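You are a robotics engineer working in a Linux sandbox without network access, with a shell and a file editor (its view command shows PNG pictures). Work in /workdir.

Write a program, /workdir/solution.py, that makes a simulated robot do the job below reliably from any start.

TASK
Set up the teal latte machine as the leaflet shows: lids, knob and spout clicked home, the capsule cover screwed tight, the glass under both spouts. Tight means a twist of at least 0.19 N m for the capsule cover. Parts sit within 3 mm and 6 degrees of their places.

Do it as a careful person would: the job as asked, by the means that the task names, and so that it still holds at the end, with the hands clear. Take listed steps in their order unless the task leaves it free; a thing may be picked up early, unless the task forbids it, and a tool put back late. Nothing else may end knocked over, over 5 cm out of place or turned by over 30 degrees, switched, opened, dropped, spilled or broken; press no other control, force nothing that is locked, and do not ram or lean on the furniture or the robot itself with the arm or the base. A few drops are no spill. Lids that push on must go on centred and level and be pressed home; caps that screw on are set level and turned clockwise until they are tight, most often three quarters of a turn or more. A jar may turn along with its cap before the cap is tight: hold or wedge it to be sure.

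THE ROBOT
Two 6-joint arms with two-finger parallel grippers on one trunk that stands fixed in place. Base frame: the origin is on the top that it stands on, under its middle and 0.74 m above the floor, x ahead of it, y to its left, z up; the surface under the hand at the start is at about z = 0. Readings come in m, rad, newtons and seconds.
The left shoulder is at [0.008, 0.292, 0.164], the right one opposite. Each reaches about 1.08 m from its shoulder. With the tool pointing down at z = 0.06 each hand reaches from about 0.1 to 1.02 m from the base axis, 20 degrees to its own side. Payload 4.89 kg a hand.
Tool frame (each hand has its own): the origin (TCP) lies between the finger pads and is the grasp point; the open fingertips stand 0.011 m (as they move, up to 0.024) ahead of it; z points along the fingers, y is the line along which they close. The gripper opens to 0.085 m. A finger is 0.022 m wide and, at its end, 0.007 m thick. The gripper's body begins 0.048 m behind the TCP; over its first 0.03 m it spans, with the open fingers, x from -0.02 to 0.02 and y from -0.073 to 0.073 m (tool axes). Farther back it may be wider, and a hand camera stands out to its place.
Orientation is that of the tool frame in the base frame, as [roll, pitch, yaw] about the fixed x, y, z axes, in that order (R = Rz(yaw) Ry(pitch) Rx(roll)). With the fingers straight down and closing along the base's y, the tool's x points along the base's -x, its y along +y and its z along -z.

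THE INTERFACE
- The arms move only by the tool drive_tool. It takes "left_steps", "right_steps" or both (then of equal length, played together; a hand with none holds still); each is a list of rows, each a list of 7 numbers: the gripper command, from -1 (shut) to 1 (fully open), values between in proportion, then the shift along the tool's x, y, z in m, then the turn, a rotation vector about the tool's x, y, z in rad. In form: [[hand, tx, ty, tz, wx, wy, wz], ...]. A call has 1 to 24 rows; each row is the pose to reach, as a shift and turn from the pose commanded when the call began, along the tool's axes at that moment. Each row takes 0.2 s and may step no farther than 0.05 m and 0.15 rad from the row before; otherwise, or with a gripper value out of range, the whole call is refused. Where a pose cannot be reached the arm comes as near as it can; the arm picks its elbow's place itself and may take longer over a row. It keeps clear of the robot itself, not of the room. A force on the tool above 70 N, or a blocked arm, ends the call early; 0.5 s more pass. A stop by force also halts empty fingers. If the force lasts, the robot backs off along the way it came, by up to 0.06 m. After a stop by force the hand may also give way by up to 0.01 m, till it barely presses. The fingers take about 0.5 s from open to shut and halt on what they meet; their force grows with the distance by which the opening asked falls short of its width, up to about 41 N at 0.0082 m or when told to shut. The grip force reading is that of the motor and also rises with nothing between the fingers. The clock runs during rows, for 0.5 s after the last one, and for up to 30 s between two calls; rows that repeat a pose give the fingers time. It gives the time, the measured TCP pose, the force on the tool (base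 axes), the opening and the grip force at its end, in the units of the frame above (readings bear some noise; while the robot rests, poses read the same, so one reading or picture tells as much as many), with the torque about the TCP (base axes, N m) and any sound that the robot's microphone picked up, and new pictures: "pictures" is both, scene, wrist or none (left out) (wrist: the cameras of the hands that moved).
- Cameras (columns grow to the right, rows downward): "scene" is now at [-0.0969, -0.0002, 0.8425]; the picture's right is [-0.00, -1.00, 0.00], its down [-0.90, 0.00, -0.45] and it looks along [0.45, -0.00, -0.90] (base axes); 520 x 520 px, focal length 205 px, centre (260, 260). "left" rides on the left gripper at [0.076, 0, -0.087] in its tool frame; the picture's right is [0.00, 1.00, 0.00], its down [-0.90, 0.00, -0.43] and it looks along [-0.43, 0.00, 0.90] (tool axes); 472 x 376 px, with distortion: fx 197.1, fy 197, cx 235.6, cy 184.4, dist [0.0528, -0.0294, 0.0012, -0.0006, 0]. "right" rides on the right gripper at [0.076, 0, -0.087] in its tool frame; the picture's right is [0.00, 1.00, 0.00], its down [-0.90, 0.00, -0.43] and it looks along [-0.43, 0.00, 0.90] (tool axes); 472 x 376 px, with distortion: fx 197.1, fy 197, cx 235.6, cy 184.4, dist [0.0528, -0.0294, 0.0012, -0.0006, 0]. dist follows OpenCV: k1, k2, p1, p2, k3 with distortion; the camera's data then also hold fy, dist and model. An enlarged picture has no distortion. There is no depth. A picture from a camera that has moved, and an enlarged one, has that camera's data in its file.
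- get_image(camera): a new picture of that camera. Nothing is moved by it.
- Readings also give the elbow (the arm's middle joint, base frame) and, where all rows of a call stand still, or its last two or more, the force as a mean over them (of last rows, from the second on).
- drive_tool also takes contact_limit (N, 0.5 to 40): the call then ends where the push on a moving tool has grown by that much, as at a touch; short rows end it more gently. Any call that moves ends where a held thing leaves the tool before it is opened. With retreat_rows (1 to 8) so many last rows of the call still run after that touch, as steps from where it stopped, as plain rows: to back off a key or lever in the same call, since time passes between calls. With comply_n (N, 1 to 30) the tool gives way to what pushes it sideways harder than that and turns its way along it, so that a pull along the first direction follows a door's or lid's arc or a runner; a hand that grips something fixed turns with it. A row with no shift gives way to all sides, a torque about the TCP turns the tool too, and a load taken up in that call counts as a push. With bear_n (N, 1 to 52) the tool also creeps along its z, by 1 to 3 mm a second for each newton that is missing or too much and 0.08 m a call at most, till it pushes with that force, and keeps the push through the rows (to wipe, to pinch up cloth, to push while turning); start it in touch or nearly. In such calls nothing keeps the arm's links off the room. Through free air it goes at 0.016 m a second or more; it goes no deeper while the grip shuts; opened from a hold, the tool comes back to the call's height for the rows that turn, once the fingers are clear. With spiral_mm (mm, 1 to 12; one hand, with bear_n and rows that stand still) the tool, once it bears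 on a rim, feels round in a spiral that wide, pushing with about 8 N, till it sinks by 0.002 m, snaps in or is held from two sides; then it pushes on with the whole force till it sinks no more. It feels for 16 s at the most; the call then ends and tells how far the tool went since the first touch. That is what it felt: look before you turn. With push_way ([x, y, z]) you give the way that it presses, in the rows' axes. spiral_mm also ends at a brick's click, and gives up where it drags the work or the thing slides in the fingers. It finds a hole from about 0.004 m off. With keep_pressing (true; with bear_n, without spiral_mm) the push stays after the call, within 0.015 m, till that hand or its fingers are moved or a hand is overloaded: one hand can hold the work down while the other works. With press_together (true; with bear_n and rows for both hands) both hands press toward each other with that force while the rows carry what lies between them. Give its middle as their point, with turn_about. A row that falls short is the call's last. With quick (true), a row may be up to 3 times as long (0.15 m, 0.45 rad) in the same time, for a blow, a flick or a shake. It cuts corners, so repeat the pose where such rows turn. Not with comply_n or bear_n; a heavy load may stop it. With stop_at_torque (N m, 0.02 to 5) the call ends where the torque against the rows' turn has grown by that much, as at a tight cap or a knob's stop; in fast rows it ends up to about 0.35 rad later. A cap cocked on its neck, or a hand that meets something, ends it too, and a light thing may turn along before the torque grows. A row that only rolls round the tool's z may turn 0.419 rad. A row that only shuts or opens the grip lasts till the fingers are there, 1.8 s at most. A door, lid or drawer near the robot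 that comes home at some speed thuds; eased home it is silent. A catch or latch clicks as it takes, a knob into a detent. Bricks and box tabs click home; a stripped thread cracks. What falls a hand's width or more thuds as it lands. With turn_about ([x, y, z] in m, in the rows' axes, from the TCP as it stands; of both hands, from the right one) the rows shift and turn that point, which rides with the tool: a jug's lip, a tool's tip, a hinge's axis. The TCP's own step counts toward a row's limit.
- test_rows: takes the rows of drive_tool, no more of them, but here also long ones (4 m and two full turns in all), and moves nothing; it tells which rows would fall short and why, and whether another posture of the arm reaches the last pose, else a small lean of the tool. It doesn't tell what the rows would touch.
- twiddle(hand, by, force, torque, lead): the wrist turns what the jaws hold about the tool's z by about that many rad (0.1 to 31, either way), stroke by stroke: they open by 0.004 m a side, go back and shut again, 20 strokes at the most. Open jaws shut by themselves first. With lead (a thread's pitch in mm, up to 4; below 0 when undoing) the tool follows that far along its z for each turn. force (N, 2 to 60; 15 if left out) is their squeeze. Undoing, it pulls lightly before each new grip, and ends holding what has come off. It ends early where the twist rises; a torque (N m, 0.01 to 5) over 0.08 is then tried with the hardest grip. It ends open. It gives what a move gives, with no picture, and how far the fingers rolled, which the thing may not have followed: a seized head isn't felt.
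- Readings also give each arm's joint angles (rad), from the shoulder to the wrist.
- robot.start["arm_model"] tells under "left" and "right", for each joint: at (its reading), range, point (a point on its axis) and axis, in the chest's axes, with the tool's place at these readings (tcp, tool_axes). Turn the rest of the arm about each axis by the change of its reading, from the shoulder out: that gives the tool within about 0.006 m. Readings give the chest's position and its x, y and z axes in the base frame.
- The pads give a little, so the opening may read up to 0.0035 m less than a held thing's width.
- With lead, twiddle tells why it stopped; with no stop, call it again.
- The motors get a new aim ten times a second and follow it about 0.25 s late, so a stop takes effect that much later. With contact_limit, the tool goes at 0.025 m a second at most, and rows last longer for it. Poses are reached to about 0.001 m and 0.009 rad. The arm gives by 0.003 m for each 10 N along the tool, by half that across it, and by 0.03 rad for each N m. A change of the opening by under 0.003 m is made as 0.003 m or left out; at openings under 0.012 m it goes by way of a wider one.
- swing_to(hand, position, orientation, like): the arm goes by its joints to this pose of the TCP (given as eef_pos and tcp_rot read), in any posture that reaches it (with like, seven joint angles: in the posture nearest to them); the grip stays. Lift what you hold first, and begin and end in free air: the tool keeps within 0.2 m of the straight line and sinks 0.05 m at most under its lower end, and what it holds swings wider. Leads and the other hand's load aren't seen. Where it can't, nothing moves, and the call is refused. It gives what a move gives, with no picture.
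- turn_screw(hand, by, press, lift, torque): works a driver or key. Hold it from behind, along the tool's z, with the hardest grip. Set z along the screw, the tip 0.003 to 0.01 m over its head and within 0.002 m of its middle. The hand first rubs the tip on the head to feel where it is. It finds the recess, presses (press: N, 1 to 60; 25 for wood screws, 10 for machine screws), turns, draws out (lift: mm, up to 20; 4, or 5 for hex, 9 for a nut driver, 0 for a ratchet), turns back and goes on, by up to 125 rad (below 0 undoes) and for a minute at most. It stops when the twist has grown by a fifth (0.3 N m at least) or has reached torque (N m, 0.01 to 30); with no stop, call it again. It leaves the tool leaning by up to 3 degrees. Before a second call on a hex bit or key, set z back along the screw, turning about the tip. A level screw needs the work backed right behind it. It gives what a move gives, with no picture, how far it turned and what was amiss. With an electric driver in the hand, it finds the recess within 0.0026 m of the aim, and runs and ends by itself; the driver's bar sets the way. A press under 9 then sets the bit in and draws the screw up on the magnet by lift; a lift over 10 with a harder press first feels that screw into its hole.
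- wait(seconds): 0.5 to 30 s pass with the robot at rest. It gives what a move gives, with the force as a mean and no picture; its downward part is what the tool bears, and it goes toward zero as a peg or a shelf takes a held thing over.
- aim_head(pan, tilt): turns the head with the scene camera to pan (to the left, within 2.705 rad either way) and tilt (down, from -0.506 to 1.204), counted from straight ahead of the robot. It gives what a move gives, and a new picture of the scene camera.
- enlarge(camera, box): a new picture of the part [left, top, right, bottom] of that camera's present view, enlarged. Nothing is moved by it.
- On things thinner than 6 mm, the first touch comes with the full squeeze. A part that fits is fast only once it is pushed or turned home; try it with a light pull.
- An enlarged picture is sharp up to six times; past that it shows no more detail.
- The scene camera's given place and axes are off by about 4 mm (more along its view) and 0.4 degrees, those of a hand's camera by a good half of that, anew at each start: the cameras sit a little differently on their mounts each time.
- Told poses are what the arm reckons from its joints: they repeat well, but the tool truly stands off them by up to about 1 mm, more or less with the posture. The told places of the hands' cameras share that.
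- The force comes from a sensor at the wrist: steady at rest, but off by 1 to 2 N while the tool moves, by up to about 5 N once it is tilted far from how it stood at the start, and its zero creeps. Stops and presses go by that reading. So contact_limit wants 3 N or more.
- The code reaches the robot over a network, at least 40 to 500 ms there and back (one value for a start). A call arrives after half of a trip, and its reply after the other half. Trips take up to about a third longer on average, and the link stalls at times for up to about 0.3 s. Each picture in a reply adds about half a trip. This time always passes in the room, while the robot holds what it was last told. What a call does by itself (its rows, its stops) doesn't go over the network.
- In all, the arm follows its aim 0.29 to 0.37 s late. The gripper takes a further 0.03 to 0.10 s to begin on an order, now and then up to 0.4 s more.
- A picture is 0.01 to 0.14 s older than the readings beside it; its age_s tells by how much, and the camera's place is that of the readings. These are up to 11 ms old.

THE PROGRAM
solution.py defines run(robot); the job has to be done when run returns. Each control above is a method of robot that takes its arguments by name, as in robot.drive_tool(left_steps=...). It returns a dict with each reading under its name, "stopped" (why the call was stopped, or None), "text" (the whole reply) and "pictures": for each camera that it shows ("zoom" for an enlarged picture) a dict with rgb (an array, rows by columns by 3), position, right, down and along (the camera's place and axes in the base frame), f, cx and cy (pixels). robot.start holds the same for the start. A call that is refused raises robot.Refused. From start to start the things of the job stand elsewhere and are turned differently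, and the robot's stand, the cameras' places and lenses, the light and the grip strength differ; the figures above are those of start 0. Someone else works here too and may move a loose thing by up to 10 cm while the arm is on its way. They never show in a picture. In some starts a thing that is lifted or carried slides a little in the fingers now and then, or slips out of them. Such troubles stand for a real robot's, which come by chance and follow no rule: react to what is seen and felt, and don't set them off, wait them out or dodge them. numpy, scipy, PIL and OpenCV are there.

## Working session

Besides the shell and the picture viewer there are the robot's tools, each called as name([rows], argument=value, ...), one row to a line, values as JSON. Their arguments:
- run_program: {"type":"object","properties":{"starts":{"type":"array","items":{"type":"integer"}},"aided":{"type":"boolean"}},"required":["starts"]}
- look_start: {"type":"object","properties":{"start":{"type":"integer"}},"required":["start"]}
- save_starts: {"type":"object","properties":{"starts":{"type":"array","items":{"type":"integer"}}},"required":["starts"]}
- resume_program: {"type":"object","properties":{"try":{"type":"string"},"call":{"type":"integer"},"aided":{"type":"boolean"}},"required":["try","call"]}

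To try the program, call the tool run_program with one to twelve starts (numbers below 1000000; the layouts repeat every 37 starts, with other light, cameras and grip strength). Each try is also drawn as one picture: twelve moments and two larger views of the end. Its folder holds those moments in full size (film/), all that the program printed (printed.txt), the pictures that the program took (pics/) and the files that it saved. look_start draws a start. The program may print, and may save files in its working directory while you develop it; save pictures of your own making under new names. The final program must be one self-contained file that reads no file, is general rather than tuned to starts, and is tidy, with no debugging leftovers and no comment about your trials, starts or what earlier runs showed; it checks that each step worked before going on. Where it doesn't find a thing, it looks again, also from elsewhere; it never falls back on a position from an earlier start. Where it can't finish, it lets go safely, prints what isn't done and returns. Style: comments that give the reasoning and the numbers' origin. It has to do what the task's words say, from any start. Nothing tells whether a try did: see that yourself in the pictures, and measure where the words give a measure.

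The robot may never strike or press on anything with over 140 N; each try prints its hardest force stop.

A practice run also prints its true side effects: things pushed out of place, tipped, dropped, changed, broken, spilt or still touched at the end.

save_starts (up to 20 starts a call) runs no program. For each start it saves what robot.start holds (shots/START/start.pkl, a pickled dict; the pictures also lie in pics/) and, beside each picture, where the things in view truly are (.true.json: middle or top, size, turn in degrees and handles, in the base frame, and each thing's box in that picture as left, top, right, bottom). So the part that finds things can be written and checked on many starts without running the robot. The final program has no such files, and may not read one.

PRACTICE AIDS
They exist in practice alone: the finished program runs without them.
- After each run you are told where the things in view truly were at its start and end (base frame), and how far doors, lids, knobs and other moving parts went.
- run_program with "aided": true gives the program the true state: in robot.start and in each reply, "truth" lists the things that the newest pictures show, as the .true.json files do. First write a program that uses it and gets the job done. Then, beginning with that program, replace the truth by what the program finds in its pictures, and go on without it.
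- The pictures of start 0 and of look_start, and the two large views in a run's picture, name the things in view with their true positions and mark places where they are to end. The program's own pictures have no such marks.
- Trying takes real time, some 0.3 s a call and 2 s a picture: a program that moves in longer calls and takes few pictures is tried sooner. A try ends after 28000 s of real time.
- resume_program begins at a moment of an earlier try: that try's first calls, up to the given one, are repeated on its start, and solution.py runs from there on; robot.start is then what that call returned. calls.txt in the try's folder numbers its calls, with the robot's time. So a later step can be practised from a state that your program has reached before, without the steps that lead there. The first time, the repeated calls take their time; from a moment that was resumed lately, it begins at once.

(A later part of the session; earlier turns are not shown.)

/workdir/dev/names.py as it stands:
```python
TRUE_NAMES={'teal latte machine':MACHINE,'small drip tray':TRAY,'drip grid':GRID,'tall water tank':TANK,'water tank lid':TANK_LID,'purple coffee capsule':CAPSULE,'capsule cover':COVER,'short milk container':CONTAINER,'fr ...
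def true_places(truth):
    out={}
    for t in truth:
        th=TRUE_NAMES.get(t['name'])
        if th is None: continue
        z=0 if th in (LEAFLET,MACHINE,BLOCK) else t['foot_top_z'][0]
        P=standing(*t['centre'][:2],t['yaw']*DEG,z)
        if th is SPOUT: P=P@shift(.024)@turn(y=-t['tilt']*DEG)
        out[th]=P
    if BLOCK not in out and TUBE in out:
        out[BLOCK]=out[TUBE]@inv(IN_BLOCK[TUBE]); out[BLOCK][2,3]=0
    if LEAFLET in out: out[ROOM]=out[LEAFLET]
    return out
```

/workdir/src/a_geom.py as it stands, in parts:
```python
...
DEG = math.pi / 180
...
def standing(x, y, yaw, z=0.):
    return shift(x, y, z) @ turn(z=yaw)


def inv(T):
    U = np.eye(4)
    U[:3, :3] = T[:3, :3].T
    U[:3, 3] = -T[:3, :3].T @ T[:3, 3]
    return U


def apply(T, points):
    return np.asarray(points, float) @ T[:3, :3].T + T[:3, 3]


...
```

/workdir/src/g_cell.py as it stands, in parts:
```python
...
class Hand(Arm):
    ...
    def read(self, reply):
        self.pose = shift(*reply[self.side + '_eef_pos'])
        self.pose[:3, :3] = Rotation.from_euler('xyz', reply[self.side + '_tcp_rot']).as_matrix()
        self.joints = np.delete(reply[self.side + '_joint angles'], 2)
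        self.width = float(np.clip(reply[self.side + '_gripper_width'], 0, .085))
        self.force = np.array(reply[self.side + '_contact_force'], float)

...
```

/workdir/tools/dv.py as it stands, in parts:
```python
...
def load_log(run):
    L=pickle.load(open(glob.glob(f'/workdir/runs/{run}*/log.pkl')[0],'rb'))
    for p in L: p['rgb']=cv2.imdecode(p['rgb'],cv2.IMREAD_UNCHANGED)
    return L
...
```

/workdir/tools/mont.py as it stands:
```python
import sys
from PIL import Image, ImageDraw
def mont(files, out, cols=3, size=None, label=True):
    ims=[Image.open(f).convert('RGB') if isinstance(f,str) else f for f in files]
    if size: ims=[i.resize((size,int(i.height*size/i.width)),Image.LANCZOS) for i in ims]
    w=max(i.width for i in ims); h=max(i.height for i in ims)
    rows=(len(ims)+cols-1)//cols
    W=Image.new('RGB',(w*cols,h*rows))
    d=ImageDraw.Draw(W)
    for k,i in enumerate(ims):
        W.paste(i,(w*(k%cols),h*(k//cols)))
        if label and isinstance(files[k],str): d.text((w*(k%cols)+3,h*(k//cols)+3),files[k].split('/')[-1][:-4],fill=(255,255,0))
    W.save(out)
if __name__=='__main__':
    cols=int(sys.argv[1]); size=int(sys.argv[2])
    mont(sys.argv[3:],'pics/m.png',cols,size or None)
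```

```bash
cd /workdir; ls runs/008_start9 runs/008_start9/fits | head -120
```

```text
runs/008_start9:
calls.txt
film
film.png
fits
log.pkl
pics
printed.txt
solution.py

runs/008_start9/fits:
0068_drip_tray.jpg
0071_drip_tray.jpg
0074_drip_tray.jpg
0076_drip_tray.jpg
0077_machine.jpg
0077_machine_socket.jpg
0093_drip_tray.jpg
0096_drip_grid.jpg
0099_drip_grid.jpg
0102_drip_grid.jpg
0104_drip_grid.jpg
0105_drip_tray.jpg
0105_drip_tray_socket.jpg
0115_drip_grid.jpg
0119_water_tank.jpg
0122_water_tank.jpg
0125_water_tank.jpg
0127_water_tank.jpg
0128_machine.jpg
0128_machine_socket.jpg
0138_water_tank.jpg
0141_tank_lid.jpg
0144_tank_lid.jpg
0149_tank_lid.jpg
0151_tank_lid.jpg
0152_water_tank.jpg
0152_water_tank_socket.jpg
0167_tank_lid.jpg
0171_capsule.jpg
0174_capsule.jpg
0181_capsule.jpg
0183_capsule.jpg
0184_machine.jpg
0184_machine_socket.jpg
0194_capsule.jpg
0198_capsule_cover.jpg
0201_capsule_cover.jpg
0204_capsule_cover.jpg
0206_capsule_cover.jpg
0207_machine.jpg
0207_machine_socket.jpg
0219_capsule_cover.jpg
0223_milk_container.jpg
0226_milk_container.jpg
0231_milk_container.jpg
0233_milk_container.jpg
0234_machine.jpg
0234_machine_socket.jpg
0244_milk_container.jpg
0247_frothing_lid.jpg
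0250_frothing_lid.jpg
0256_frothing_lid.jpg
0259_frothing_lid.jpg
0260_milk_container.jpg
0260_milk_container_socket.jpg
0274_frothing_lid.jpg
0277_suction_tube.jpg
0280_suction_tube.jpg
0283_suction_tube.jpg
0285_suction_tube.jpg
0286_frothing_lid.jpg
0286_frothing_lid_socket.jpg
0299_suction_tube.jpg
0302_froth_knob.jpg
0305_froth_knob.jpg
0308_froth_knob.jpg
0311_froth_knob.jpg
0312_suction_tube.jpg
0312_suction_tube_socket.jpg
0326_froth_knob.jpg
0330_milk_spout.jpg
0333_milk_spout.jpg
0339_milk_spout.jpg
0341_milk_spout.jpg
0342_frothing_lid.jpg
0342_frothing_lid_socket.jpg
0349_milk_spout.jpg
0357_milk_spout.jpg
0365_milk_spout.jpg
0373_milk_spout.jpg
0381_milk_spout.jpg
0389_milk_spout.jpg
0393_milk_spout.jpg
0401_milk_spout.jpg
0409_milk_spout.jpg
0417_milk_spout.jpg
0425_milk_spout.jpg
0433_milk_spout.jpg
0441_milk_spout.jpg
0449_milk_spout.jpg
0464_milk_spout.jpg
0469_glass.jpg
0472_glass.jpg
0479_glass.jpg
0483_glass.jpg
0486_glass.jpg
0489_glass.jpg
0492_glass.jpg
0495_glass.jpg
0498_glass.jpg
0501_glass.jpg
0504_glass.jpg
0507_glass.jpg
0510_glass.jpg
```

```bash
cd /workdir && F=runs/008_start9/fits && python3 tools/mont.py 3 472 $F/0469_glass.jpg $F/0472_glass.jpg $F/0479_glass.jpg $F/0483_glass.jpg $F/0498_glass.jpg $F/0341_milk_spout.jpg; tail -60 runs/008_start2/printed.txt | cut -c1-200
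```

```text
    #368 t=730 drive_tool right p=[306.9 -43.1 160.4] F=[-1.6 -0.3  8.9] M=[-0.1  -0.1   0.02] w=28.1 ff=38.1 
    #369 t=732 drive_tool right p=[306.9 -43.3 160.3] F=[-1.3  0.6 16.1] M=[-0.09 -0.09  0.02] w=28.1 ff=37.5 
    #370 t=734 drive_tool right p=[307.  -43.  160.2] F=[-1.5 -1.7 21.4] M=[-0.16 -0.01  0.01] w=28.1 ff=37.4 
    #371 t=736 drive_tool right p=[307.1 -43.3 158.8] F=[-1.9  0.1 26. ] M=[-0.19  0.    0.01] w=28.1 ff=37.4 
    #372 t=738 drive_tool right p=[307.4 -42.8 155.3] F=[-2.3 -0.8 26.1] M=[-0.16  0.03  0.02] w=28.1 ff=37.5 
    #373 t=740 drive_tool right p=[307.5 -42.7 155.2] F=[-4.3 -1.3 33.3] M=[-0.26  0.04  0.  ] w=28.1 ff=37.5 
    #374 t=742 drive_tool right p=[307.6 -42.7 155.1] F=[-5.7 -2.9 41.1] M=[-0.29  0.08 -0.01] w=28.1 ff=37.3 
    #375 t=744 drive_tool right p=[307.7 -42.6 155.1] F=[-6.9 -4.  48.8] M=[-0.35  0.16 -0.02] w=28.1 ff=37.6 
    #376 t=746 drive_tool right p=[307.7 -42.5 155. ] F=[-8.2 -5.5 56.4] M=[-0.38  0.17 -0.01] w=28.1 ff=37.5 
    #377 t=749 drive_tool right p=[306.6 -43.1 155.4] F=[0.4 0.9 4.1] M=[-0.13 -0.05  0.02] w=28.1 ff=37.2 
    froth knob: load - goal [ 0.18  0.21 -3.97] F=[0.4 0.9 4.1]
the froth knob did not click home.
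#377 == back_off
#378 == put froth knob [right cost 3.0 tilt 0 w 28]
    #380 fit froth knob met 0.33 moved [  0.03  -0.04 -22.13] [-0.   -0.05 -0.  ] vs truth [  0.47   0.63 -26.51] -0.0
the froth knob does not sit in the fingers as it was taken.
#380 == back_off
#380 == put froth knob [right cost 3.0 tilt 0 w 28]
    #381 fit froth knob met 0.32 moved [  0.07  -0.07 -21.86] [-0.01 -0.11 -0.  ] vs truth [  0.51  -0.4  -26.24] -0.0
the froth knob does not sit in the fingers as it was taken.
#381 == back_off
#381 == put froth knob [right cost 3.0 tilt 0 w 28]
    #382 fit froth knob met 0.33 moved [  0.36  -0.46 -21.87] [-0.03  0.03  0.  ] vs truth [  0.79   0.21 -26.24] -0.0
the froth knob does not sit in the fingers as it was taken.
#382 == back_off
#382 == put froth knob [right cost 3.0 tilt 0 w 28]
    #383 fit froth knob met 0.33 moved [  0.36  -0.46 -22.07] [-0.03  0.03  0.  ] vs truth [  0.79   0.22 -26.45] 0.0
the froth knob does not sit in the fingers as it was taken.
#383 == back_off
#383 == put froth knob [right cost 3.0 tilt 0 w 28]
    #384 fit froth knob met 0.33 moved [  0.07  -0.07 -22.  ] [-0.   -0.09 -0.  ] vs truth [  0.5    0.61 -26.38] 0.0
the froth knob does not sit in the fingers as it was taken.
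#384 == back_off
#384 == put froth knob [right cost 3.0 tilt 0 w 28]
    #385 fit froth knob met 0.32 moved [  0.32  -0.44 -21.86] [-0.02  0.04  0.  ] vs truth [  0.76   0.23 -26.23] 0.0
the froth knob does not sit in the fingers as it was taken.
#385 == back_off
#385 == put froth knob [right cost 3.0 tilt 0 w 28]
    #386 fit froth knob met 0.33 moved [  0.53  -0.34 -22.62] [-0.04 -0.09  0.  ] vs truth [  0.97  -0.67 -27.  ] -0.0
the froth knob does not sit in the fingers as it was taken.
#386 == back_off
#386 == put froth knob [right cost 3.0 tilt 0 w 28]
    #387 fit froth knob met 0.32 moved [  0.08  -0.09 -21.97] [-0.01 -0.09 -0.  ] vs truth [  0.52  -0.42 -26.34] -0.0
the froth knob does not sit in the fingers as it was taken.
#387 == back_off
#387 == put froth knob [right cost 3.0 tilt 0 w 28]
    #388 fit froth knob met 0.31 moved [  0.07  -0.1  -22.01] [-0.01 -0.06  0.  ] vs truth [  0.51  -0.42 -26.39] -0.0
the froth knob does not sit in the fingers as it was taken.
#388 == back_off
Traceback (most recent call last):
  File "solution.py", line 1587, in run
    try: Job(robot).work()
         ~~~~~~~~~~~~~~~^^
  File "solution.py", line 1468, in work
    self.install(part)
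    ~~~~~~~~~~~~^^^^^^
  File "solution.py", line 1463, in install
    raise Trouble(f'the {part.name} could not be fitted')
<run_path>.Trouble: the froth knob could not be fitted
```

View /workdir/pics/m.png

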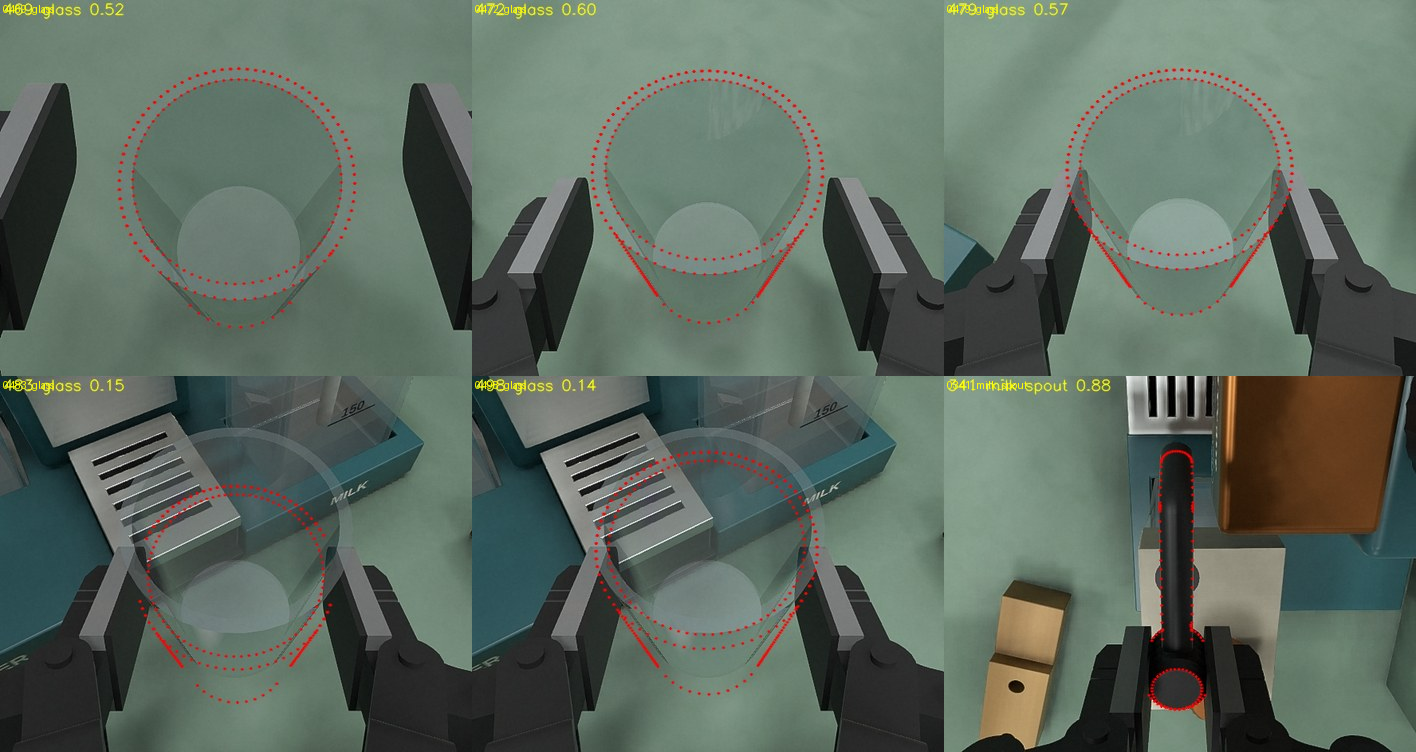

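```bash
cd /workdir && grep -v "^    #[0-9]* fit.*met 0\.[6-9].*moved \[[ -]*0\.[0-9]* *[ -]*0\.[0-9]* *[ -]*0\.[0-9]* *\]" runs/008_start2/printed.txt | head -135 | cut -c1-190
```

```text
#9 == calibrate left
mount [ 1.73 -1.87 -4.19] [-0.24 -0.08  0.03] machine [357.13  34.71  -0.32] -90.9553579027364
#34 == calibrate right
mount [-2.84  2.11 -4.15] [0.18 0.01 0.23] machine [357.62  34.58  -0.31] -91.23132073200674
missing []
#65 == detour drip tray 
#65 == take drip tray [left cost 8.0 tilt 30 w 74 BENCH]
#77 == put drip tray [left cost 8.0 tilt 30 w 74 BENCH]
    #86 t=122 drive_tool left p=[512.8 400.1  23.7] F=[-0.1  1.3 -0.8] M=[-0.16 -0.05 -0.07] w=74.0 ff=37.8 stopped in row 7 (left hand): TOUCH
    drip tray: load - goal [ 0.33 -0.21  0.02] F=[-0.1  1.3 -0.8]
#88 == take drip tray [left cost 5.2 tilt 12 w 56]
    #91 fit drip tray met 0.86 moved [0.9  1.43 0.84] [ 0.07 -0.01  0.  ] vs truth [0.23 1.23 0.85] -0.1
#97 == put drip tray [left cost 5.2 tilt 12 w 56]
    #101 fit machine met 0.59 moved [-1.88  0.03 -0.09] [0.02 0.02 0.39] vs truth [-1.26 -0.39 -0.4 ] 0.2
    #107 t=167 drive_tool left p=[251.1  33.7  39. ] F=[-0.2  0.1  0.3] M=[ 0.03 -0.01  0.02] w=56.0 ff=37.8 stopped in row 19 (left hand): TOUCH
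    drip tray: load - goal [0.24 0.4  0.98] F=[-0.2  0.1  0.3]
#109 == slide_tray left
    #117 fit drip tray met 0.61 moved [-0.79  1.66  1.98] [-0.67 -2.8  -0.52] vs truth [-3.79  1.8   1.59] -0.3
#117 == take drip grid [right cost 3.3 tilt 26 w 56]
#127 == put drip grid [right cost 3.3 tilt 26 w 56]
    #131 fit drip tray met 0.65 moved [-1.   -0.09 -0.21] [ 0.01  0.01 -0.09] vs truth [-2.43  0.5  -0.49] -0.3
    #137 t=232 drive_tool right p=[276.7  33.5  61.2] F=[-1.5  1.3 -1.6] M=[-0.17 -0.34 -0.05] w=56.0 ff=40.9 stopped in row 6 (right hand): TOUCH
    #145 t=244 drive_tool right p=[276.8  33.7  61.2] F=[-2.1  1.1 -0.7] M=[-0.15 -0.4  -0.06] w=56.0 ff=41.3 stopped in row 6 (right hand): TOUCH
    #153 t=256 drive_tool right p=[277.1  32.7  55.2] F=[-1.6  1.7 -1.2] M=[-0.22 -0.4  -0.08] w=56.0 ff=40.3 stopped in row 11 (right hand): TOUCH
    drip grid: load - goal [ 0.66 -0.26  0.46] F=[-1.6  1.7 -1.2]
    #157 fit drip grid met 0.90 moved [ 1.05 -0.45  0.34] [-0.22 -0.04  0.  ] vs truth [ 0.6   0.04 -0.15] -0.3
#157 == take water tank [left cost 1.2 tilt 0 w 54]
#167 == put water tank [left cost 1.2 tilt 0 w 54]
    #170 fit machine socket met 0.52 moved [ 0.58 -0.01 -0.  ] [-0.   -0.   -0.02] vs truth [ 0.53 -0.48 -0.78] 0.0
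    #176 t=301 drive_tool left p=[379.5 125.6 139.9] F=[ 0.1  0.  -0.2] M=[0.01 0.11 0.  ] w=54.0 ff=40.0 stopped in row 16 (left hand): TOUCH
    water tank: load - goal [ 0.41  0.55 -0.23] F=[ 0.1  0.  -0.2]
#180 == take tank lid [left cost 1.9 tilt 0 w 12]
#194 == put tank lid [left cost 1.9 tilt 0 w 12]
    #204 t=353 drive_tool left p=[379.4 126.  185.1] F=[ 0.  -0.7 -0.4] M=[0.11 0.   0.  ] w=12.1 ff=40.9 stopped in row 9 (left hand): TOUCH
    tank lid: load - goal [ 0.04 -0.03  0.58] F=[ 0.  -0.7 -0.4]
    #205 t=354 drive_tool left p=[379.6 125.8 184.9] F=[-0.9 -0.4  6.8] M=[0.14 0.08 0.01] w=12.1 ff=40.9 
    #206 t=356 drive_tool left p=[379.9 125.5 184.8] F=[-2.9  0.3 14.7] M=[0.19 0.16 0.03] w=12.1 ff=41.1 
    #207 t=358 drive_tool left p=[379.9 125.7 184.6] F=[-3.8 -0.5 18.8] M=[0.06 0.14 0.06] w=12.1 ff=40.7 
    #208 t=360 drive_tool left p=[379.7 125.7 183.7] F=[-5.5  2.2 27.7] M=[0.2  0.29 0.02] w=12.1 ff=40.7 heard: snap
    #209 t=362 drive_tool left p=[379.5 125.8 183.9] F=[-0.2 -0.3 -0.3] M=[0.05 0.01 0.01] w=12.1 ff=41.1 
    tank lid: load - goal [ 0.14 -0.23 -0.62] F=[-0.2 -0.3 -0.3]
#213 == take capsule [right cost 1.4 tilt 0 w 26]
#223 == put capsule [right cost 1.4 tilt 0 w 26]
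    #232 t=407 drive_tool right p=[382.8  31.3 210.1] F=[-0.2  0.9  1.2] M=[-0.17 -0.03  0.03] w=26.5 ff=17.4 stopped in row 11 (right hand): TOUCH
    capsule: load - goal [-0.16  0.48 -0.42] F=[-0.2  0.9  1.2]
#236 == take capsule cover [left cost 2.5 tilt 0 w 55]
#247 == put capsule cover [left cost 2.5 tilt 0 w 55]
    #256 t=452 drive_tool left p=[382.3  31.2 210.1] F=[ 0.6 -0.2  0. ] M=[-0.01  0.08  0.  ] w=54.4 ff=38.0 stopped in row 9 (left hand): TOUCH
    capsule cover: load - goal [0.27 0.24 3.11] F=[ 0.6 -0.2  0. ]
#256 == screw left 
    #257 t=481 twiddle left p=[382.6  31.  207.1] F=[ 0.1 -0.6 -0.6] M=[0.08 0.02 0.  ] w=68.0 ff=0.1 fingers rolled: 6.301 | strokes: 4
    #258 t=508 twiddle left p=[382.2  31.  206.5] F=[-0.1 -0.1 -0.6] M=[0.   0.   0.02] w=68.0 ff=0.0 fingers rolled: 3.002 | strokes: 4 | stopped: the twist at the wrist rose to the torque 
    #262 fit capsule cover met 0.69 moved [-0.54  0.25 -1.61] [-0.3  -0.36  0.28] vs truth [ 0.12  0.33 -1.32] -7.6
#262 == take milk container [right cost 2.6 tilt 15 w 54]
    #267 fit milk container met 0.62 moved [ 1.37 -0.51 -0.01] [ 0.03  0.   -0.57] vs truth [ 1.37 -0.51 -0.01] -0.6
    #270 fit milk container met 0.56 moved [0.48 0.21 0.09] [ 0.02  0.04 -0.23] vs truth [ 1.85 -0.3   0.09] -0.8
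    #276 fit milk container met 0.54 moved [ 0.06  0.12 -0.  ] [ 0.1   0.12 -0.07] vs truth [ 1.7  -0.78  0.68] -0.9
#276 == put milk container [right cost 2.6 tilt 15 w 54]
    #278 fit milk container met 0.54 moved [-0.04  0.04 -0.04] [-0.11 -0.05  0.22] vs truth [ 0.54 -1.13  0.23] -0.1
    #285 t=562 drive_tool right p=[310.  -64.3  97.1] F=[0.4 0.4 0.8] M=[-0.11  0.    0.03] w=54.0 ff=39.3 stopped in row 17 (right hand): TOUCH
    milk container: load - goal [ 0.09  0.02 -0.45] F=[0.4 0.4 0.8]
    #289 fit milk container met 0.59 moved [ 0.88  0.95 -1.84] [-0.28 -0.03 -0.51] vs truth [ 1.23 -0.06 -1.13] -1.1
#289 == take frothing lid [left cost 3.9 tilt 0 w 55]
#303 == put frothing lid [left cost 3.9 tilt 0 w 55]
    #306 fit milk container met 0.79 moved [-1.47  1.56 -0.23] [-0.02  0.02 -0.1 ] vs truth [0.12 0.13 0.51] -0.3
    #312 t=614 drive_tool left p=[309.4 -57.2 132.1] F=[ 0.6 -0.8  0.5] M=[0.06 0.09 0.01] w=54.7 ff=39.9 stopped in row 9 (left hand): TOUCH
    frothing lid: load - goal [ 0.36 -0.08  1.04] F=[ 0.6 -0.8  0.5]
    #313 t=615 drive_tool left p=[309.6 -57.6 131.8] F=[-0.1  0.2  6.6] M=[0.04 0.14 0.01] w=54.7 ff=40.6 
    #314 t=617 drive_tool left p=[309.9 -57.4 131.6] F=[-0.1 -1.  11.2] M=[0.1  0.18 0.02] w=54.7 ff=40.6 
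    #315 t=619 drive_tool left p=[309.6 -57.4 130.7] F=[-1.8  3.  16.5] M=[ 0.02  0.29 -0.03] w=54.7 ff=40.6 heard: snap
    #316 t=621 drive_tool left p=[309.4 -57.5 130.9] F=[ 0.  -1.3 -0.1] M=[0.   0.13 0.  ] w=54.7 ff=40.6 
    frothing lid: load - goal [ 0.27 -0.41 -0.15] F=[ 0.  -1.3 -0.1]
#320 == take suction tube [right cost 1.5 tilt 0 w 16]
#332 == put suction tube [right cost 1.5 tilt 0 w 16]
    #334 fit suction tube met 0.78 moved [-0.33 -1.21 -0.09] [-0.61 -0.03  0.  ] vs truth [-0.37 -1.81  1.17] -0.0
    #335 fit frothing lid met 0.90 moved [-1.04  0.96 -0.56] [ 0.   -0.01 -0.41] vs truth [ 0.61 -0.45  0.19] 0.4
    #344 t=684 drive_tool right p=[306.4 -44.  157.1] F=[-0.9  1.1  1.6] M=[-0.18 -0.1   0.02] w=16.0 ff=37.4 stopped in row 7 (right hand): TOUCH
    suction tube: load - goal [0.15 0.43 0.48] F=[-0.9  1.1  1.6]
#348 == take froth knob [right cost 3.0 tilt 0 w 28]
#361 == put froth knob [right cost 3.0 tilt 0 w 28]
    #364 fit suction tube met 0.64 moved [-0.92  1.61  0.05] [-0.03 -0.03 -0.  ] vs truth [-0.02 -0.74  0.79] 0.0
    #367 t=729 drive_tool right p=[306.6 -43.3 160.6] F=[-1.   0.7  1.7] M=[-0.1  -0.15  0.01] w=28.1 ff=37.0 stopped in row 15 (right hand): TOUCH
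    froth knob: load - goal [ 0.21 -0.1   1.23] F=[-1.   0.7  1.7]
    #368 t=730 drive_tool right p=[306.9 -43.1 160.4] F=[-1.6 -0.3  8.9] M=[-0.1  -0.1   0.02] w=28.1 ff=38.1 
    #369 t=732 drive_tool right p=[306.9 -43.3 160.3] F=[-1.3  0.6 16.1] M=[-0.09 -0.09  0.02] w=28.1 ff=37.5 
    #370 t=734 drive_tool right p=[307.  -43.  160.2] F=[-1.5 -1.7 21.4] M=[-0.16 -0.01  0.01] w=28.1 ff=37.4 
    #371 t=736 drive_tool right p=[307.1 -43.3 158.8] F=[-1.9  0.1 26. ] M=[-0.19  0.    0.01] w=28.1 ff=37.4 
    #372 t=738 drive_tool right p=[307.4 -42.8 155.3] F=[-2.3 -0.8 26.1] M=[-0.16  0.03  0.02] w=28.1 ff=37.5 
    #373 t=740 drive_tool right p=[307.5 -42.7 155.2] F=[-4.3 -1.3 33.3] M=[-0.26  0.04  0.  ] w=28.1 ff=37.5 
    #374 t=742 drive_tool right p=[307.6 -42.7 155.1] F=[-5.7 -2.9 41.1] M=[-0.29  0.08 -0.01] w=28.1 ff=37.3 
    #375 t=744 drive_tool right p=[307.7 -42.6 155.1] F=[-6.9 -4.  48.8] M=[-0.35  0.16 -0.02] w=28.1 ff=37.6 
    #376 t=746 drive_tool right p=[307.7 -42.5 155. ] F=[-8.2 -5.5 56.4] M=[-0.38  0.17 -0.01] w=28.1 ff=37.5 
    #377 t=749 drive_tool right p=[306.6 -43.1 155.4] F=[0.4 0.9 4.1] M=[-0.13 -0.05  0.02] w=28.1 ff=37.2 
    froth knob: load - goal [ 0.18  0.21 -3.97] F=[0.4 0.9 4.1]
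the froth knob did not click home.
#377 == back_off
#378 == put froth knob [right cost 3.0 tilt 0 w 28]
    #380 fit froth knob met 0.33 moved [  0.03  -0.04 -22.13] [-0.   -0.05 -0.  ] vs truth [  0.47   0.63 -26.51] -0.0
the froth knob does not sit in the fingers as it was taken.
#380 == back_off
#380 == put froth knob [right cost 3.0 tilt 0 w 28]
    #381 fit froth knob met 0.32 moved [  0.07  -0.07 -21.86] [-0.01 -0.11 -0.  ] vs truth [  0.51  -0.4  -26.24] -0.0
the froth knob does not sit in the fingers as it was taken.
#381 == back_off
#381 == put froth knob [right cost 3.0 tilt 0 w 28]
    #382 fit froth knob met 0.33 moved [  0.36  -0.46 -21.87] [-0.03  0.03  0.  ] vs truth [  0.79   0.21 -26.24] -0.0
the froth knob does not sit in the fingers as it was taken.
#382 == back_off
#382 == put froth knob [right cost 3.0 tilt 0 w 28]
    #383 fit froth knob met 0.33 moved [  0.36  -0.46 -22.07] [-0.03  0.03  0.  ] vs truth [  0.79   0.22 -26.45] 0.0
the froth knob does not sit in the fingers as it was taken.
#383 == back_off
#383 == put froth knob [right cost 3.0 tilt 0 w 28]
    #384 fit froth knob met 0.33 moved [  0.07  -0.07 -22.  ] [-0.   -0.09 -0.  ] vs truth [  0.5    0.61 -26.38] 0.0
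the froth knob does not sit in the fingers as it was taken.
#384 == back_off
#384 == put froth knob [right cost 3.0 tilt 0 w 28]
    #385 fit froth knob met 0.32 moved [  0.32  -0.44 -21.86] [-0.02  0.04  0.  ] vs truth [  0.76   0.23 -26.23] 0.0
the froth knob does not sit in the fingers as it was taken.
#385 == back_off
#385 == put froth knob [right cost 3.0 tilt 0 w 28]
    #386 fit froth knob met 0.33 moved [  0.53  -0.34 -22.62] [-0.04 -0.09  0.  ] vs truth [  0.97  -0.67 -27.  ] -0.0
the froth knob does not sit in the fingers as it was taken.
#386 == back_off
#386 == put froth knob [right cost 3.0 tilt 0 w 28]
    #387 fit froth knob met 0.32 moved [  0.08  -0.09 -21.97] [-0.01 -0.09 -0.  ] vs truth [  0.52  -0.42 -26.34] -0.0
the froth knob does not sit in the fingers as it was taken.
#387 == back_off
#387 == put froth knob [right cost 3.0 tilt 0 w 28]
    #388 fit froth knob met 0.31 moved [  0.07  -0.1  -22.01] [-0.01 -0.06  0.  ] vs truth [  0.51  -0.42 -26.39] -0.0
the froth knob does not sit in the fingers as it was taken.
#388 == back_off
Traceback (most recent call last):
  File "solution.py", line 1587, in run
    try: Job(robot).work()
```

```bash
cd /workdir && grep -v "^    #[0-9]* fit.*met 0\.[6-9].*moved \[[ -]*0\.[0-9]* *[ -]*0\.[0-9]* *[ -]*0\.[0-9]* *\]" runs/008_start6/printed.txt | head -125 | cut -c1-170
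```

```text
#9 == calibrate left
mount [ 0.85 -1.86 -0.73] [-0.17 -0.11 -0.19] machine [395.23  83.14   0.08] -89.98165509063966
#34 == calibrate right
mount [ 2.16 -1.42  3.84] [-0.14 -0.26  0.04] machine [394.94  83.17   0.07] -90.0941846981457
missing []
#65 == detour drip tray 
#65 == take glass [left cost 3.5 tilt -45 w 52 BENCH]
#74 == put glass [left cost 3.5 tilt -45 w 52 BENCH]
    #81 t=94 drive_tool left p=[ 506.1 -263.9   65.4] F=[-0.6 -0.1  0.7] M=[ 0.   -0.12  0.02] w=53.1 ff=41.2 stopped in row 7 (left hand): TOUCH
    glass: load - goal [ 0.14 -0.4   1.49] F=[-0.6 -0.1  0.7]
#83 == take drip tray [right cost 4.7 tilt 12 w 56]
#95 == put drip tray [right cost 4.7 tilt 12 w 56]
    #98 fit machine met 0.53 moved [-1.06  0.98  0.03] [-0.   -0.03  0.68] vs truth [-1.12  1.16  0.11] 0.6
    #104 t=140 drive_tool right p=[289.5  79.8  35.8] F=[-0.3 -0.3  0.3] M=[-0.01 -0.09  0.02] w=56.0 ff=37.0 stopped in row 20 (right hand): TOUCH
    drip tray: load - goal [0.33 0.51 0.57] F=[-0.3 -0.3  0.3]
#106 == slide_tray right
#114 == take drip grid [right cost 5.1 tilt 26 w 56]
#128 == put drip grid [right cost 5.1 tilt 26 w 56]
    #137 t=199 drive_tool right p=[315.3  79.6  56.1] F=[ 0.  -0.3  0.6] M=[-0.01 -0.05  0.11] w=56.0 ff=39.0 stopped in row 10 (right hand): TOUCH
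    drip grid: load - goal [-0.15  0.04  0.3 ] F=[ 0.  -0.3  0.6]
#141 == take water tank [left cost 1.3 tilt 0 w 54]
    #151 fit water tank met 0.54 moved [-0.02 -0.59  0.07] [ 0.17  0.08 -0.13] vs truth [ 0.29 -1.25  0.07] -0.4
#151 == put water tank [left cost 1.3 tilt 0 w 54]
    #154 fit machine met 0.55 moved [-0.02 -0.17 -0.25] [-0.    0.03  0.03] vs truth [-0.08  0.   -0.18] -0.1
    #154 fit machine socket met 0.32 moved [-0.23 -0.17  0.  ] [0.   0.   0.02] vs truth [-0.31 -0.17 -0.18] -0.1
    #160 t=240 drive_tool left p=[415.1 173.6 139.6] F=[-0.3  0.8  0.9] M=[-0.15 -0.01 -0.02] w=53.9 ff=38.9 stopped in row 16 (left hand): TOUCH
    water tank: load - goal [ 0.4  -0.29 -0.48] F=[-0.3  0.8  0.9]
    #164 fit water tank met 0.79 moved [ 0.37 -0.87 -1.26] [-0.07  0.38 -0.23] vs truth [ 0.4  -0.89 -0.44] -0.3
#164 == take tank lid [left cost 1.1 tilt 0 w 12]
#177 == put tank lid [left cost 1.1 tilt 0 w 12]
    #182 t=275 drive_tool left p=[415.8 173.8 186.6] F=[-0.3  1.2  1.3] M=[-0.18 -0.01  0.  ] w=11.9 ff=41.2 stopped in row 9 (left hand): TOUCH
    tank lid: load - goal [ 0.01 -0.43  0.63] F=[-0.3  1.2  1.3]
    #183 t=277 drive_tool left p=[416.  173.6 186.4] F=[-1.3  1.4  8.3] M=[-0.18  0.01  0.02] w=11.9 ff=41.2 
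    #184 t=279 drive_tool left p=[416.2 173.7 185.4] F=[-3.1  2.5 14.1] M=[-0.22  0.11  0.06] w=11.9 ff=41.2 heard: snap
    #185 t=280 drive_tool left p=[416.1 173.6 185.4] F=[-0.4  1.2  0.8] M=[-0.23 -0.04  0.06] w=11.9 ff=40.5 
    tank lid: load - goal [ 0.31 -0.71 -0.57] F=[-0.4  1.2  0.8]
    #189 fit tank lid met 0.91 moved [-0.07 -1.1  -0.7 ] [-0.97 -0.26 -0.22] vs truth [ 0.29 -1.13  0.01] -0.4
#189 == take capsule [left cost 1.6 tilt 0 w 26]
    #202 fit capsule met 0.84 moved [-0.04 -1.   -0.11] [-0.73  0.   -0.01] vs truth [ 0.06  0.69 -0.3 ] -0.0
#202 == put capsule [left cost 1.6 tilt 0 w 26]
    #211 t=321 drive_tool left p=[420.1  79.5 209.5] F=[-0.1  0.5  0.2] M=[-0.07 -0.03  0.01] w=26.4 ff=19.6 stopped in row 13 (left hand): TOUCH
    capsule: load - goal [ 0.11 -0.83 -0.69] F=[-0.1  0.5  0.2]
#215 == take capsule cover [right cost 2.1 tilt 0 w 55]
#226 == put capsule cover [right cost 2.1 tilt 0 w 55]
    #231 t=356 drive_tool right p=[420.4  80.4 211.1] F=[1.1 0.2 0.1] M=[ 0.04 -0.09  0.  ] w=54.5 ff=35.7 stopped in row 8 (right hand): TOUCH
    capsule cover: load - goal [0.42 0.21 3.54] F=[1.1 0.2 0.1]
#231 == screw right 
    #232 t=386 twiddle right p=[420.4  80.2 208.5] F=[-0.1  0.3  0.1] M=[-0.05 -0.03  0.  ] w=67.9 ff=0.0 fingers rolled: 6.301 | strokes: 4
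    #233 t=412 twiddle right p=[420.1  79.9 207.9] F=[-0.4  0.  -0.1] M=[-0.03 -0.08  0.01] w=67.3 ff=0.2 fingers rolled: 3.107 | strokes: 4 | stopped: the twist at the w
    #237 fit capsule cover met 0.71 moved [ 0.22 -0.28 -1.12] [-0.15  0.4   0.28] vs truth [-0.12 -0.33 -0.73] -5.9
#237 == take milk container [right cost 2.5 tilt 15 w 54]
#249 == put milk container [right cost 2.5 tilt 15 w 54]
    #251 fit milk container met 0.56 moved [0.09 0.06 0.08] [-0.05 -0.15 -0.08] vs truth [-0.5   0.88  0.21] -0.5
    #258 t=451 drive_tool right p=[350.5 -17.3  97. ] F=[-0.5  0.   0.6] M=[-0.05 -0.14 -0.02] w=53.9 ff=37.7 stopped in row 19 (right hand): TOUCH
    milk container: load - goal [-0.08  0.02 -1.06] F=[-0.5  0.   0.6]
    #262 fit milk container met 0.60 moved [ 1.14  0.25 -1.87] [-0.24 -0.29 -0.44] vs truth [ 1.03  1.3  -0.7 ] -0.5
#262 == take frothing lid [right cost 2.3 tilt 0 w 55]
#271 == put frothing lid [right cost 2.3 tilt 0 w 55]
    #274 fit milk container met 0.63 moved [ 0.38 -1.17 -0.22] [ 0.   -0.02  0.03] vs truth [0.17 0.08 0.92] -0.1
    #280 t=484 drive_tool right p=[350.3 -12.5 131.8] F=[-0.5  0.3  0.9] M=[-0.03 -0.11  0.  ] w=54.8 ff=38.4 stopped in row 11 (right hand): TOUCH
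    frothing lid: load - goal [-0.01  0.23  0.95] F=[-0.5  0.3  0.9]
    #281 t=486 drive_tool right p=[350.3 -12.4 131.6] F=[0.2 0.4 7.9] M=[-0.18 -0.07  0.  ] w=54.8 ff=38.0 
    #282 t=488 drive_tool right p=[350.7 -12.2 131.5] F=[-1.7 -1.2 13. ] M=[-0.18  0.01  0.  ] w=54.8 ff=37.9 
    #283 t=489 drive_tool right p=[350.5 -12.  131.3] F=[-1.5 -1.6 19.9] M=[-0.16 -0.05 -0.01] w=54.8 ff=38.3 
    #284 t=491 drive_tool right p=[350.7 -12.3 130.2] F=[-4.5 -3.4 25.6] M=[-0.21  0.08  0.01] w=54.8 ff=38.5 heard: snap
    #285 t=493 drive_tool right p=[350.3 -12.4 130.3] F=[-1.  -0.1  0.9] M=[-0.05 -0.14  0.02] w=54.8 ff=38.0 
    frothing lid: load - goal [ 0.05  0.45 -0.56] F=[-1.  -0.1  0.9]
#289 == take suction tube [right cost 1.3 tilt 0 w 16]
#298 == put suction tube [right cost 1.3 tilt 0 w 16]
    #301 fit frothing lid met 0.91 moved [ 0.32 -1.02 -0.57] [ 0.01 -0.01  0.03] vs truth [0.18 0.27 0.58] -0.1
    #310 t=543 drive_tool right p=[347.4   2.1 157.2] F=[-0.4 -0.1  1. ] M=[ 0.02 -0.09  0.01] w=15.9 ff=37.3 stopped in row 8 (right hand): TOUCH
    suction tube: load - goal [1.2 1.3 0.2] F=[-0.4 -0.1  1. ]
#314 == take froth knob [left cost 2.6 tilt 0 w 28]
#324 == put froth knob [left cost 2.6 tilt 0 w 28]
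    #327 fit suction tube met 0.86 moved [ 1.27  0.29 -0.03] [-0.02  0.01  0.  ] vs truth [0.09 0.55 1.12] 0.0
    #333 t=583 drive_tool left p=[347.2   2.1 159.7] F=[-0.2  0.6  0.1] M=[-0.06  0.01 -0.02] w=27.5 ff=36.6 stopped in row 15 (left hand): TOUCH
    froth knob: load - goal [-0.02 -0.71  0.97] F=[-0.2  0.6  0.1]
    #334 t=584 drive_tool left p=[347.3   1.9 159.6] F=[-1.1  1.4  7. ] M=[-0.02  0.06 -0.03] w=27.5 ff=35.9 
    #335 t=586 drive_tool left p=[347.4   1.7 159.5] F=[-2.9  2.9 14.2] M=[-0.03  0.04 -0.02] w=27.5 ff=36.3 
    #336 t=588 drive_tool left p=[347.7   1.8 159.4] F=[-2.8  1.7 20.8] M=[-0.07  0.05 -0.03] w=27.5 ff=36.1 
    #337 t=590 drive_tool left p=[347.8   1.8 158.8] F=[-4.5  2.6 25.4] M=[-0.07  0.05 -0.02] w=27.5 ff=36.0 
    #338 t=591 drive_tool left p=[347.7   1.3 156.9] F=[-4.2  2.1 28.2] M=[ 0.02  0.08 -0.03] w=27.5 ff=36.1 
    #339 t=593 drive_tool left p=[347.7   1.2 154.5] F=[-4.8  2.6 30.8] M=[-0.02 -0.01 -0.04] w=27.5 ff=36.1 
    #340 t=595 drive_tool left p=[347.5   1.  154.4] F=[-3.9  4.6 38.3] M=[ 0.02  0.06 -0.04] w=27.5 ff=36.1 
    #341 t=596 drive_tool left p=[347.6   0.9 154.4] F=[-5.   5.8 45.2] M=[ 0.01  0.1  -0.02] w=27.5 ff=36.2 
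    #342 t=598 drive_tool left p=[347.6   1.1 154.3] F=[-5.7  4.1 52.2] M=[ 0.05  0.13 -0.02] w=27.5 ff=36.0 
    #343 t=601 drive_tool left p=[347.4   1.9 155.1] F=[-0.2 -0.4  2.4] M=[-0.11 -0.06 -0.04] w=27.5 ff=36.3 
    froth knob: load - goal [ 0.04 -0.92 -3.63] F=[-0.2 -0.4  2.4]
the froth knob did not click home.
#343 == back_off
#344 == put froth knob [left cost 2.6 tilt 0 w 28]
    #346 fit froth knob met 0.31 moved [  0.4    0.   -22.18] [-0.02  0.04  0.  ] vs truth [  0.62   0.13 -26.79] -0.0
the froth knob does not sit in the fingers as it was taken.
#346 == back_off
#346 == put froth knob [left cost 2.6 tilt 0 w 28]
    #347 fit froth knob met 0.30 moved [  0.37   0.08 -21.47] [0.   0.07 0.  ] vs truth [  0.58   0.21 -26.08] -0.0
the froth knob does not sit in the fingers as it was taken.
#347 == back_off
#347 == put froth knob [left cost 2.6 tilt 0 w 28]
    #348 fit froth knob met 0.32 moved [  0.37   0.12 -21.54] [-0.01  0.01  0.  ] vs truth [  0.58   0.24 -26.15] -0.0
the froth knob does not sit in the fingers as it was taken.
#348 == back_off
#348 == put froth knob [left cost 2.6 tilt 0 w 28]
    #349 fit froth knob met 0.34 moved [  0.4    0.03 -22.24] [-0.02  0.02  0.  ] vs truth [  0.61   0.16 -26.85] 0.0
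the froth knob does not sit in the fingers as it was taken.
#349 == back_off
#349 == put froth knob [left cost 2.6 tilt 0 w 28]
    #350 fit froth knob met 0.30 moved [  0.32   0.09 -21.49] [0.   0.03 0.  ] vs truth [  0.53   0.22 -26.1 ] -0.0
the froth knob does not sit in the fingers as it was taken.
#350 == back_off
#350 == put froth knob [left cost 2.6 tilt 0 w 28]
    #351 fit froth knob met 0.32 moved [  0.41   0.12 -21.6 ] [-0.02 -0.01 -0.  ] vs truth [  0.62   0.25 -26.21] -0.0
the froth knob does not sit in the fingers as it was taken.
#351 == back_off
#351 == put froth knob [left cost 2.6 tilt 0 w 28]
    #352 fit froth knob met 0.31 moved [  0.41   0.16 -21.57] [-0.02 -0.04  0.  ] vs truth [  0.62   0.29 -26.18] -0.0
the froth knob does not sit in the fingers as it was taken.
#352 == back_off
#352 == put froth knob [left cost 2.6 tilt 0 w 28]
    #353 fit froth knob met 0.32 moved [  0.36   0.11 -21.58] [-0.01 -0.01  0.  ] vs truth [  0.57   0.24 -26.19] -0.0
the froth knob does not sit in the fingers as it was taken.
#353 == back_off
#353 == put froth knob [left cost 2.6 tilt 0 w 28]
    #354 fit froth knob met 0.33 moved [ -0.08  -0.14 -22.07] [0.03 0.09 0.  ] vs truth [  0.13  -0.02 -26.68] -0.0
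the froth knob does not sit in the fingers as it was taken.
```

```bash
cd /workdir && cat > dev/t14.py <<'E'
exec(open('/workdir/tools/dv.py').read())
for run in ('008_start9','008_start2','008_start6'):
    L=load_log(run); last=None
    for p in L:
        for n in ('milk spout','small drip tray'):
            t=p['truth'].get(n)
            if t and n in p['seen']:
                m=p['truth']['teal latte machine']; M=standing(*m['centre'][:2],m['yaw']*DEG)
                s=(n,t['tilt'],t['yaw'],tuple(np.round(apply(inv(M),t['centre'])*1e3,0)),t['foot_top_z'],t['size'])
                if (last or {}).get(n)!=s:
                    if run=='008_start9' and p['n']<470 or n!='milk spout' and 100<p['n']<140 or p['n']<3: print(run,p['n'],p['stage'],s)
                    last=dict(last or {},**{n:s})
print(L[0]['truth']['milk spout'])
E
python3 dev/t14.py | sed 's/np.float64//g' | cut -c1-190
```

```text
008_start9 1 survey ('milk spout', 3, -106.0, ((171.0), (-161.0), (38.0)), [0.022, 0.055], [0.064, 0.016, 0.03])
008_start9 1 survey ('small drip tray', 0, -168.0, ((-227.0), (-279.0), (12.0)), [0.0, 0.024], [0.056, 0.074, 0.024])
008_start9 74 measure_load ('small drip tray', 0, -168.0, ((-227.0), (-279.0), (53.0)), [0.041, 0.065], [0.056, 0.074, 0.024])
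008_start9 76 measure_load ('small drip tray', 3, 90.0, ((3.0), (-71.0), (73.0)), [0.059, 0.087], [0.056, 0.074, 0.024])
008_start9 93 check ('small drip tray', 0, 90.0, ((3.0), (-45.0), (20.0)), [0.008, 0.032], [0.056, 0.074, 0.024])
008_start9 219 check ('milk spout', 3, -106.0, ((171.0), (-160.0), (38.0)), [0.022, 0.055], [0.064, 0.016, 0.03])
008_start9 339 measure_load ('milk spout', 3, -105.0, ((172.0), (-160.0), (75.0)), [0.058, 0.092], [0.064, 0.016, 0.03])
008_start9 341 measure_load ('milk spout', 0, -90.0, ((43.0), (-57.0), (185.0)), [0.17, 0.2], [0.064, 0.016, 0.03])
008_start9 342 measure_seat ('milk spout', 0, -90.0, ((43.0), (-57.0), (185.0)), [0.169, 0.2], [0.064, 0.016, 0.03])
008_start9 349 measure_load ('milk spout', 0, -90.0, ((42.0), (-57.0), (146.0)), [0.131, 0.161], [0.064, 0.016, 0.03])
008_start9 357 measure_load ('milk spout', 1, -90.0, ((43.0), (-57.0), (146.0)), [0.13, 0.161], [0.064, 0.016, 0.03])
008_start9 365 measure_load ('milk spout', 1, -90.0, ((43.0), (-56.0), (146.0)), [0.13, 0.161], [0.064, 0.016, 0.03])
008_start9 373 measure_load ('milk spout', 1, -90.0, ((42.0), (-57.0), (146.0)), [0.13, 0.161], [0.064, 0.016, 0.03])
008_start9 389 measure_load ('milk spout', 2, -90.0, ((42.0), (-57.0), (146.0)), [0.13, 0.161], [0.064, 0.016, 0.03])
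008_start9 393 measure_load ('milk spout', 2, -90.0, ((43.0), (-57.0), (144.0)), [0.128, 0.161], [0.064, 0.016, 0.03])
008_start9 401 measure_load ('milk spout', 2, -90.0, ((43.0), (-56.0), (144.0)), [0.128, 0.161], [0.064, 0.016, 0.03])
008_start9 409 measure_load ('milk spout', 2, -90.0, ((43.0), (-56.0), (145.0)), [0.129, 0.161], [0.064, 0.016, 0.03])
008_start9 417 measure_load ('milk spout', 2, -90.0, ((41.0), (-55.0), (145.0)), [0.129, 0.161], [0.064, 0.016, 0.03])
008_start9 425 measure_load ('milk spout', 2, -90.0, ((41.0), (-56.0), (145.0)), [0.129, 0.162], [0.064, 0.016, 0.03])
008_start9 433 measure_load ('milk spout', 2, -90.0, ((41.0), (-57.0), (145.0)), [0.129, 0.162], [0.064, 0.016, 0.03])
008_start9 441 measure_load ('milk spout', 2, -90.0, ((41.0), (-58.0), (145.0)), [0.129, 0.162], [0.064, 0.016, 0.03])
008_start9 449 measure_load ('milk spout', 2, -90.0, ((43.0), (-58.0), (144.0)), [0.128, 0.161], [0.064, 0.016, 0.03])
008_start9 464 check ('milk spout', 0, -90.0, ((44.0), (-57.0), (134.0)), [0.119, 0.149], [0.064, 0.016, 0.03])
008_start2 1 survey ('milk spout', 3, -84.0, ((236.0), (-65.0), (38.0)), [0.022, 0.055], [0.064, 0.016, 0.03])
008_start2 1 survey ('small drip tray', 0, -25.0, ((-360.0), (-177.0), (12.0)), [0.0, 0.024], [0.056, 0.074, 0.024])
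008_start2 117 check ('small drip tray', 0, -91.0, ((4.0), (-45.0), (20.0)), [0.008, 0.032], [0.056, 0.074, 0.024])
008_start6 1 survey ('milk spout', 3, -81.0, ((234.0), (-98.0), (38.0)), [0.022, 0.055], [0.064, 0.016, 0.03])
008_start6 1 survey ('small drip tray', 0, 171.0, ((-221.0), (-164.0), (12.0)), [0.0, 0.024], [0.056, 0.074, 0.024])
008_start6 114 check ('small drip tray', 0, 90.0, ((3.0), (-45.0), (20.0)), [0.008, 0.032], [0.056, 0.074, 0.024])
{'name': 'milk spout', 'centre': [0.297, -0.151, 0.038], 'size': [0.064, 0.016, 0.03], 'yaw': -81.0, 'tilt': 3, 'foot_top_z': [0.022, 0.055]}
```

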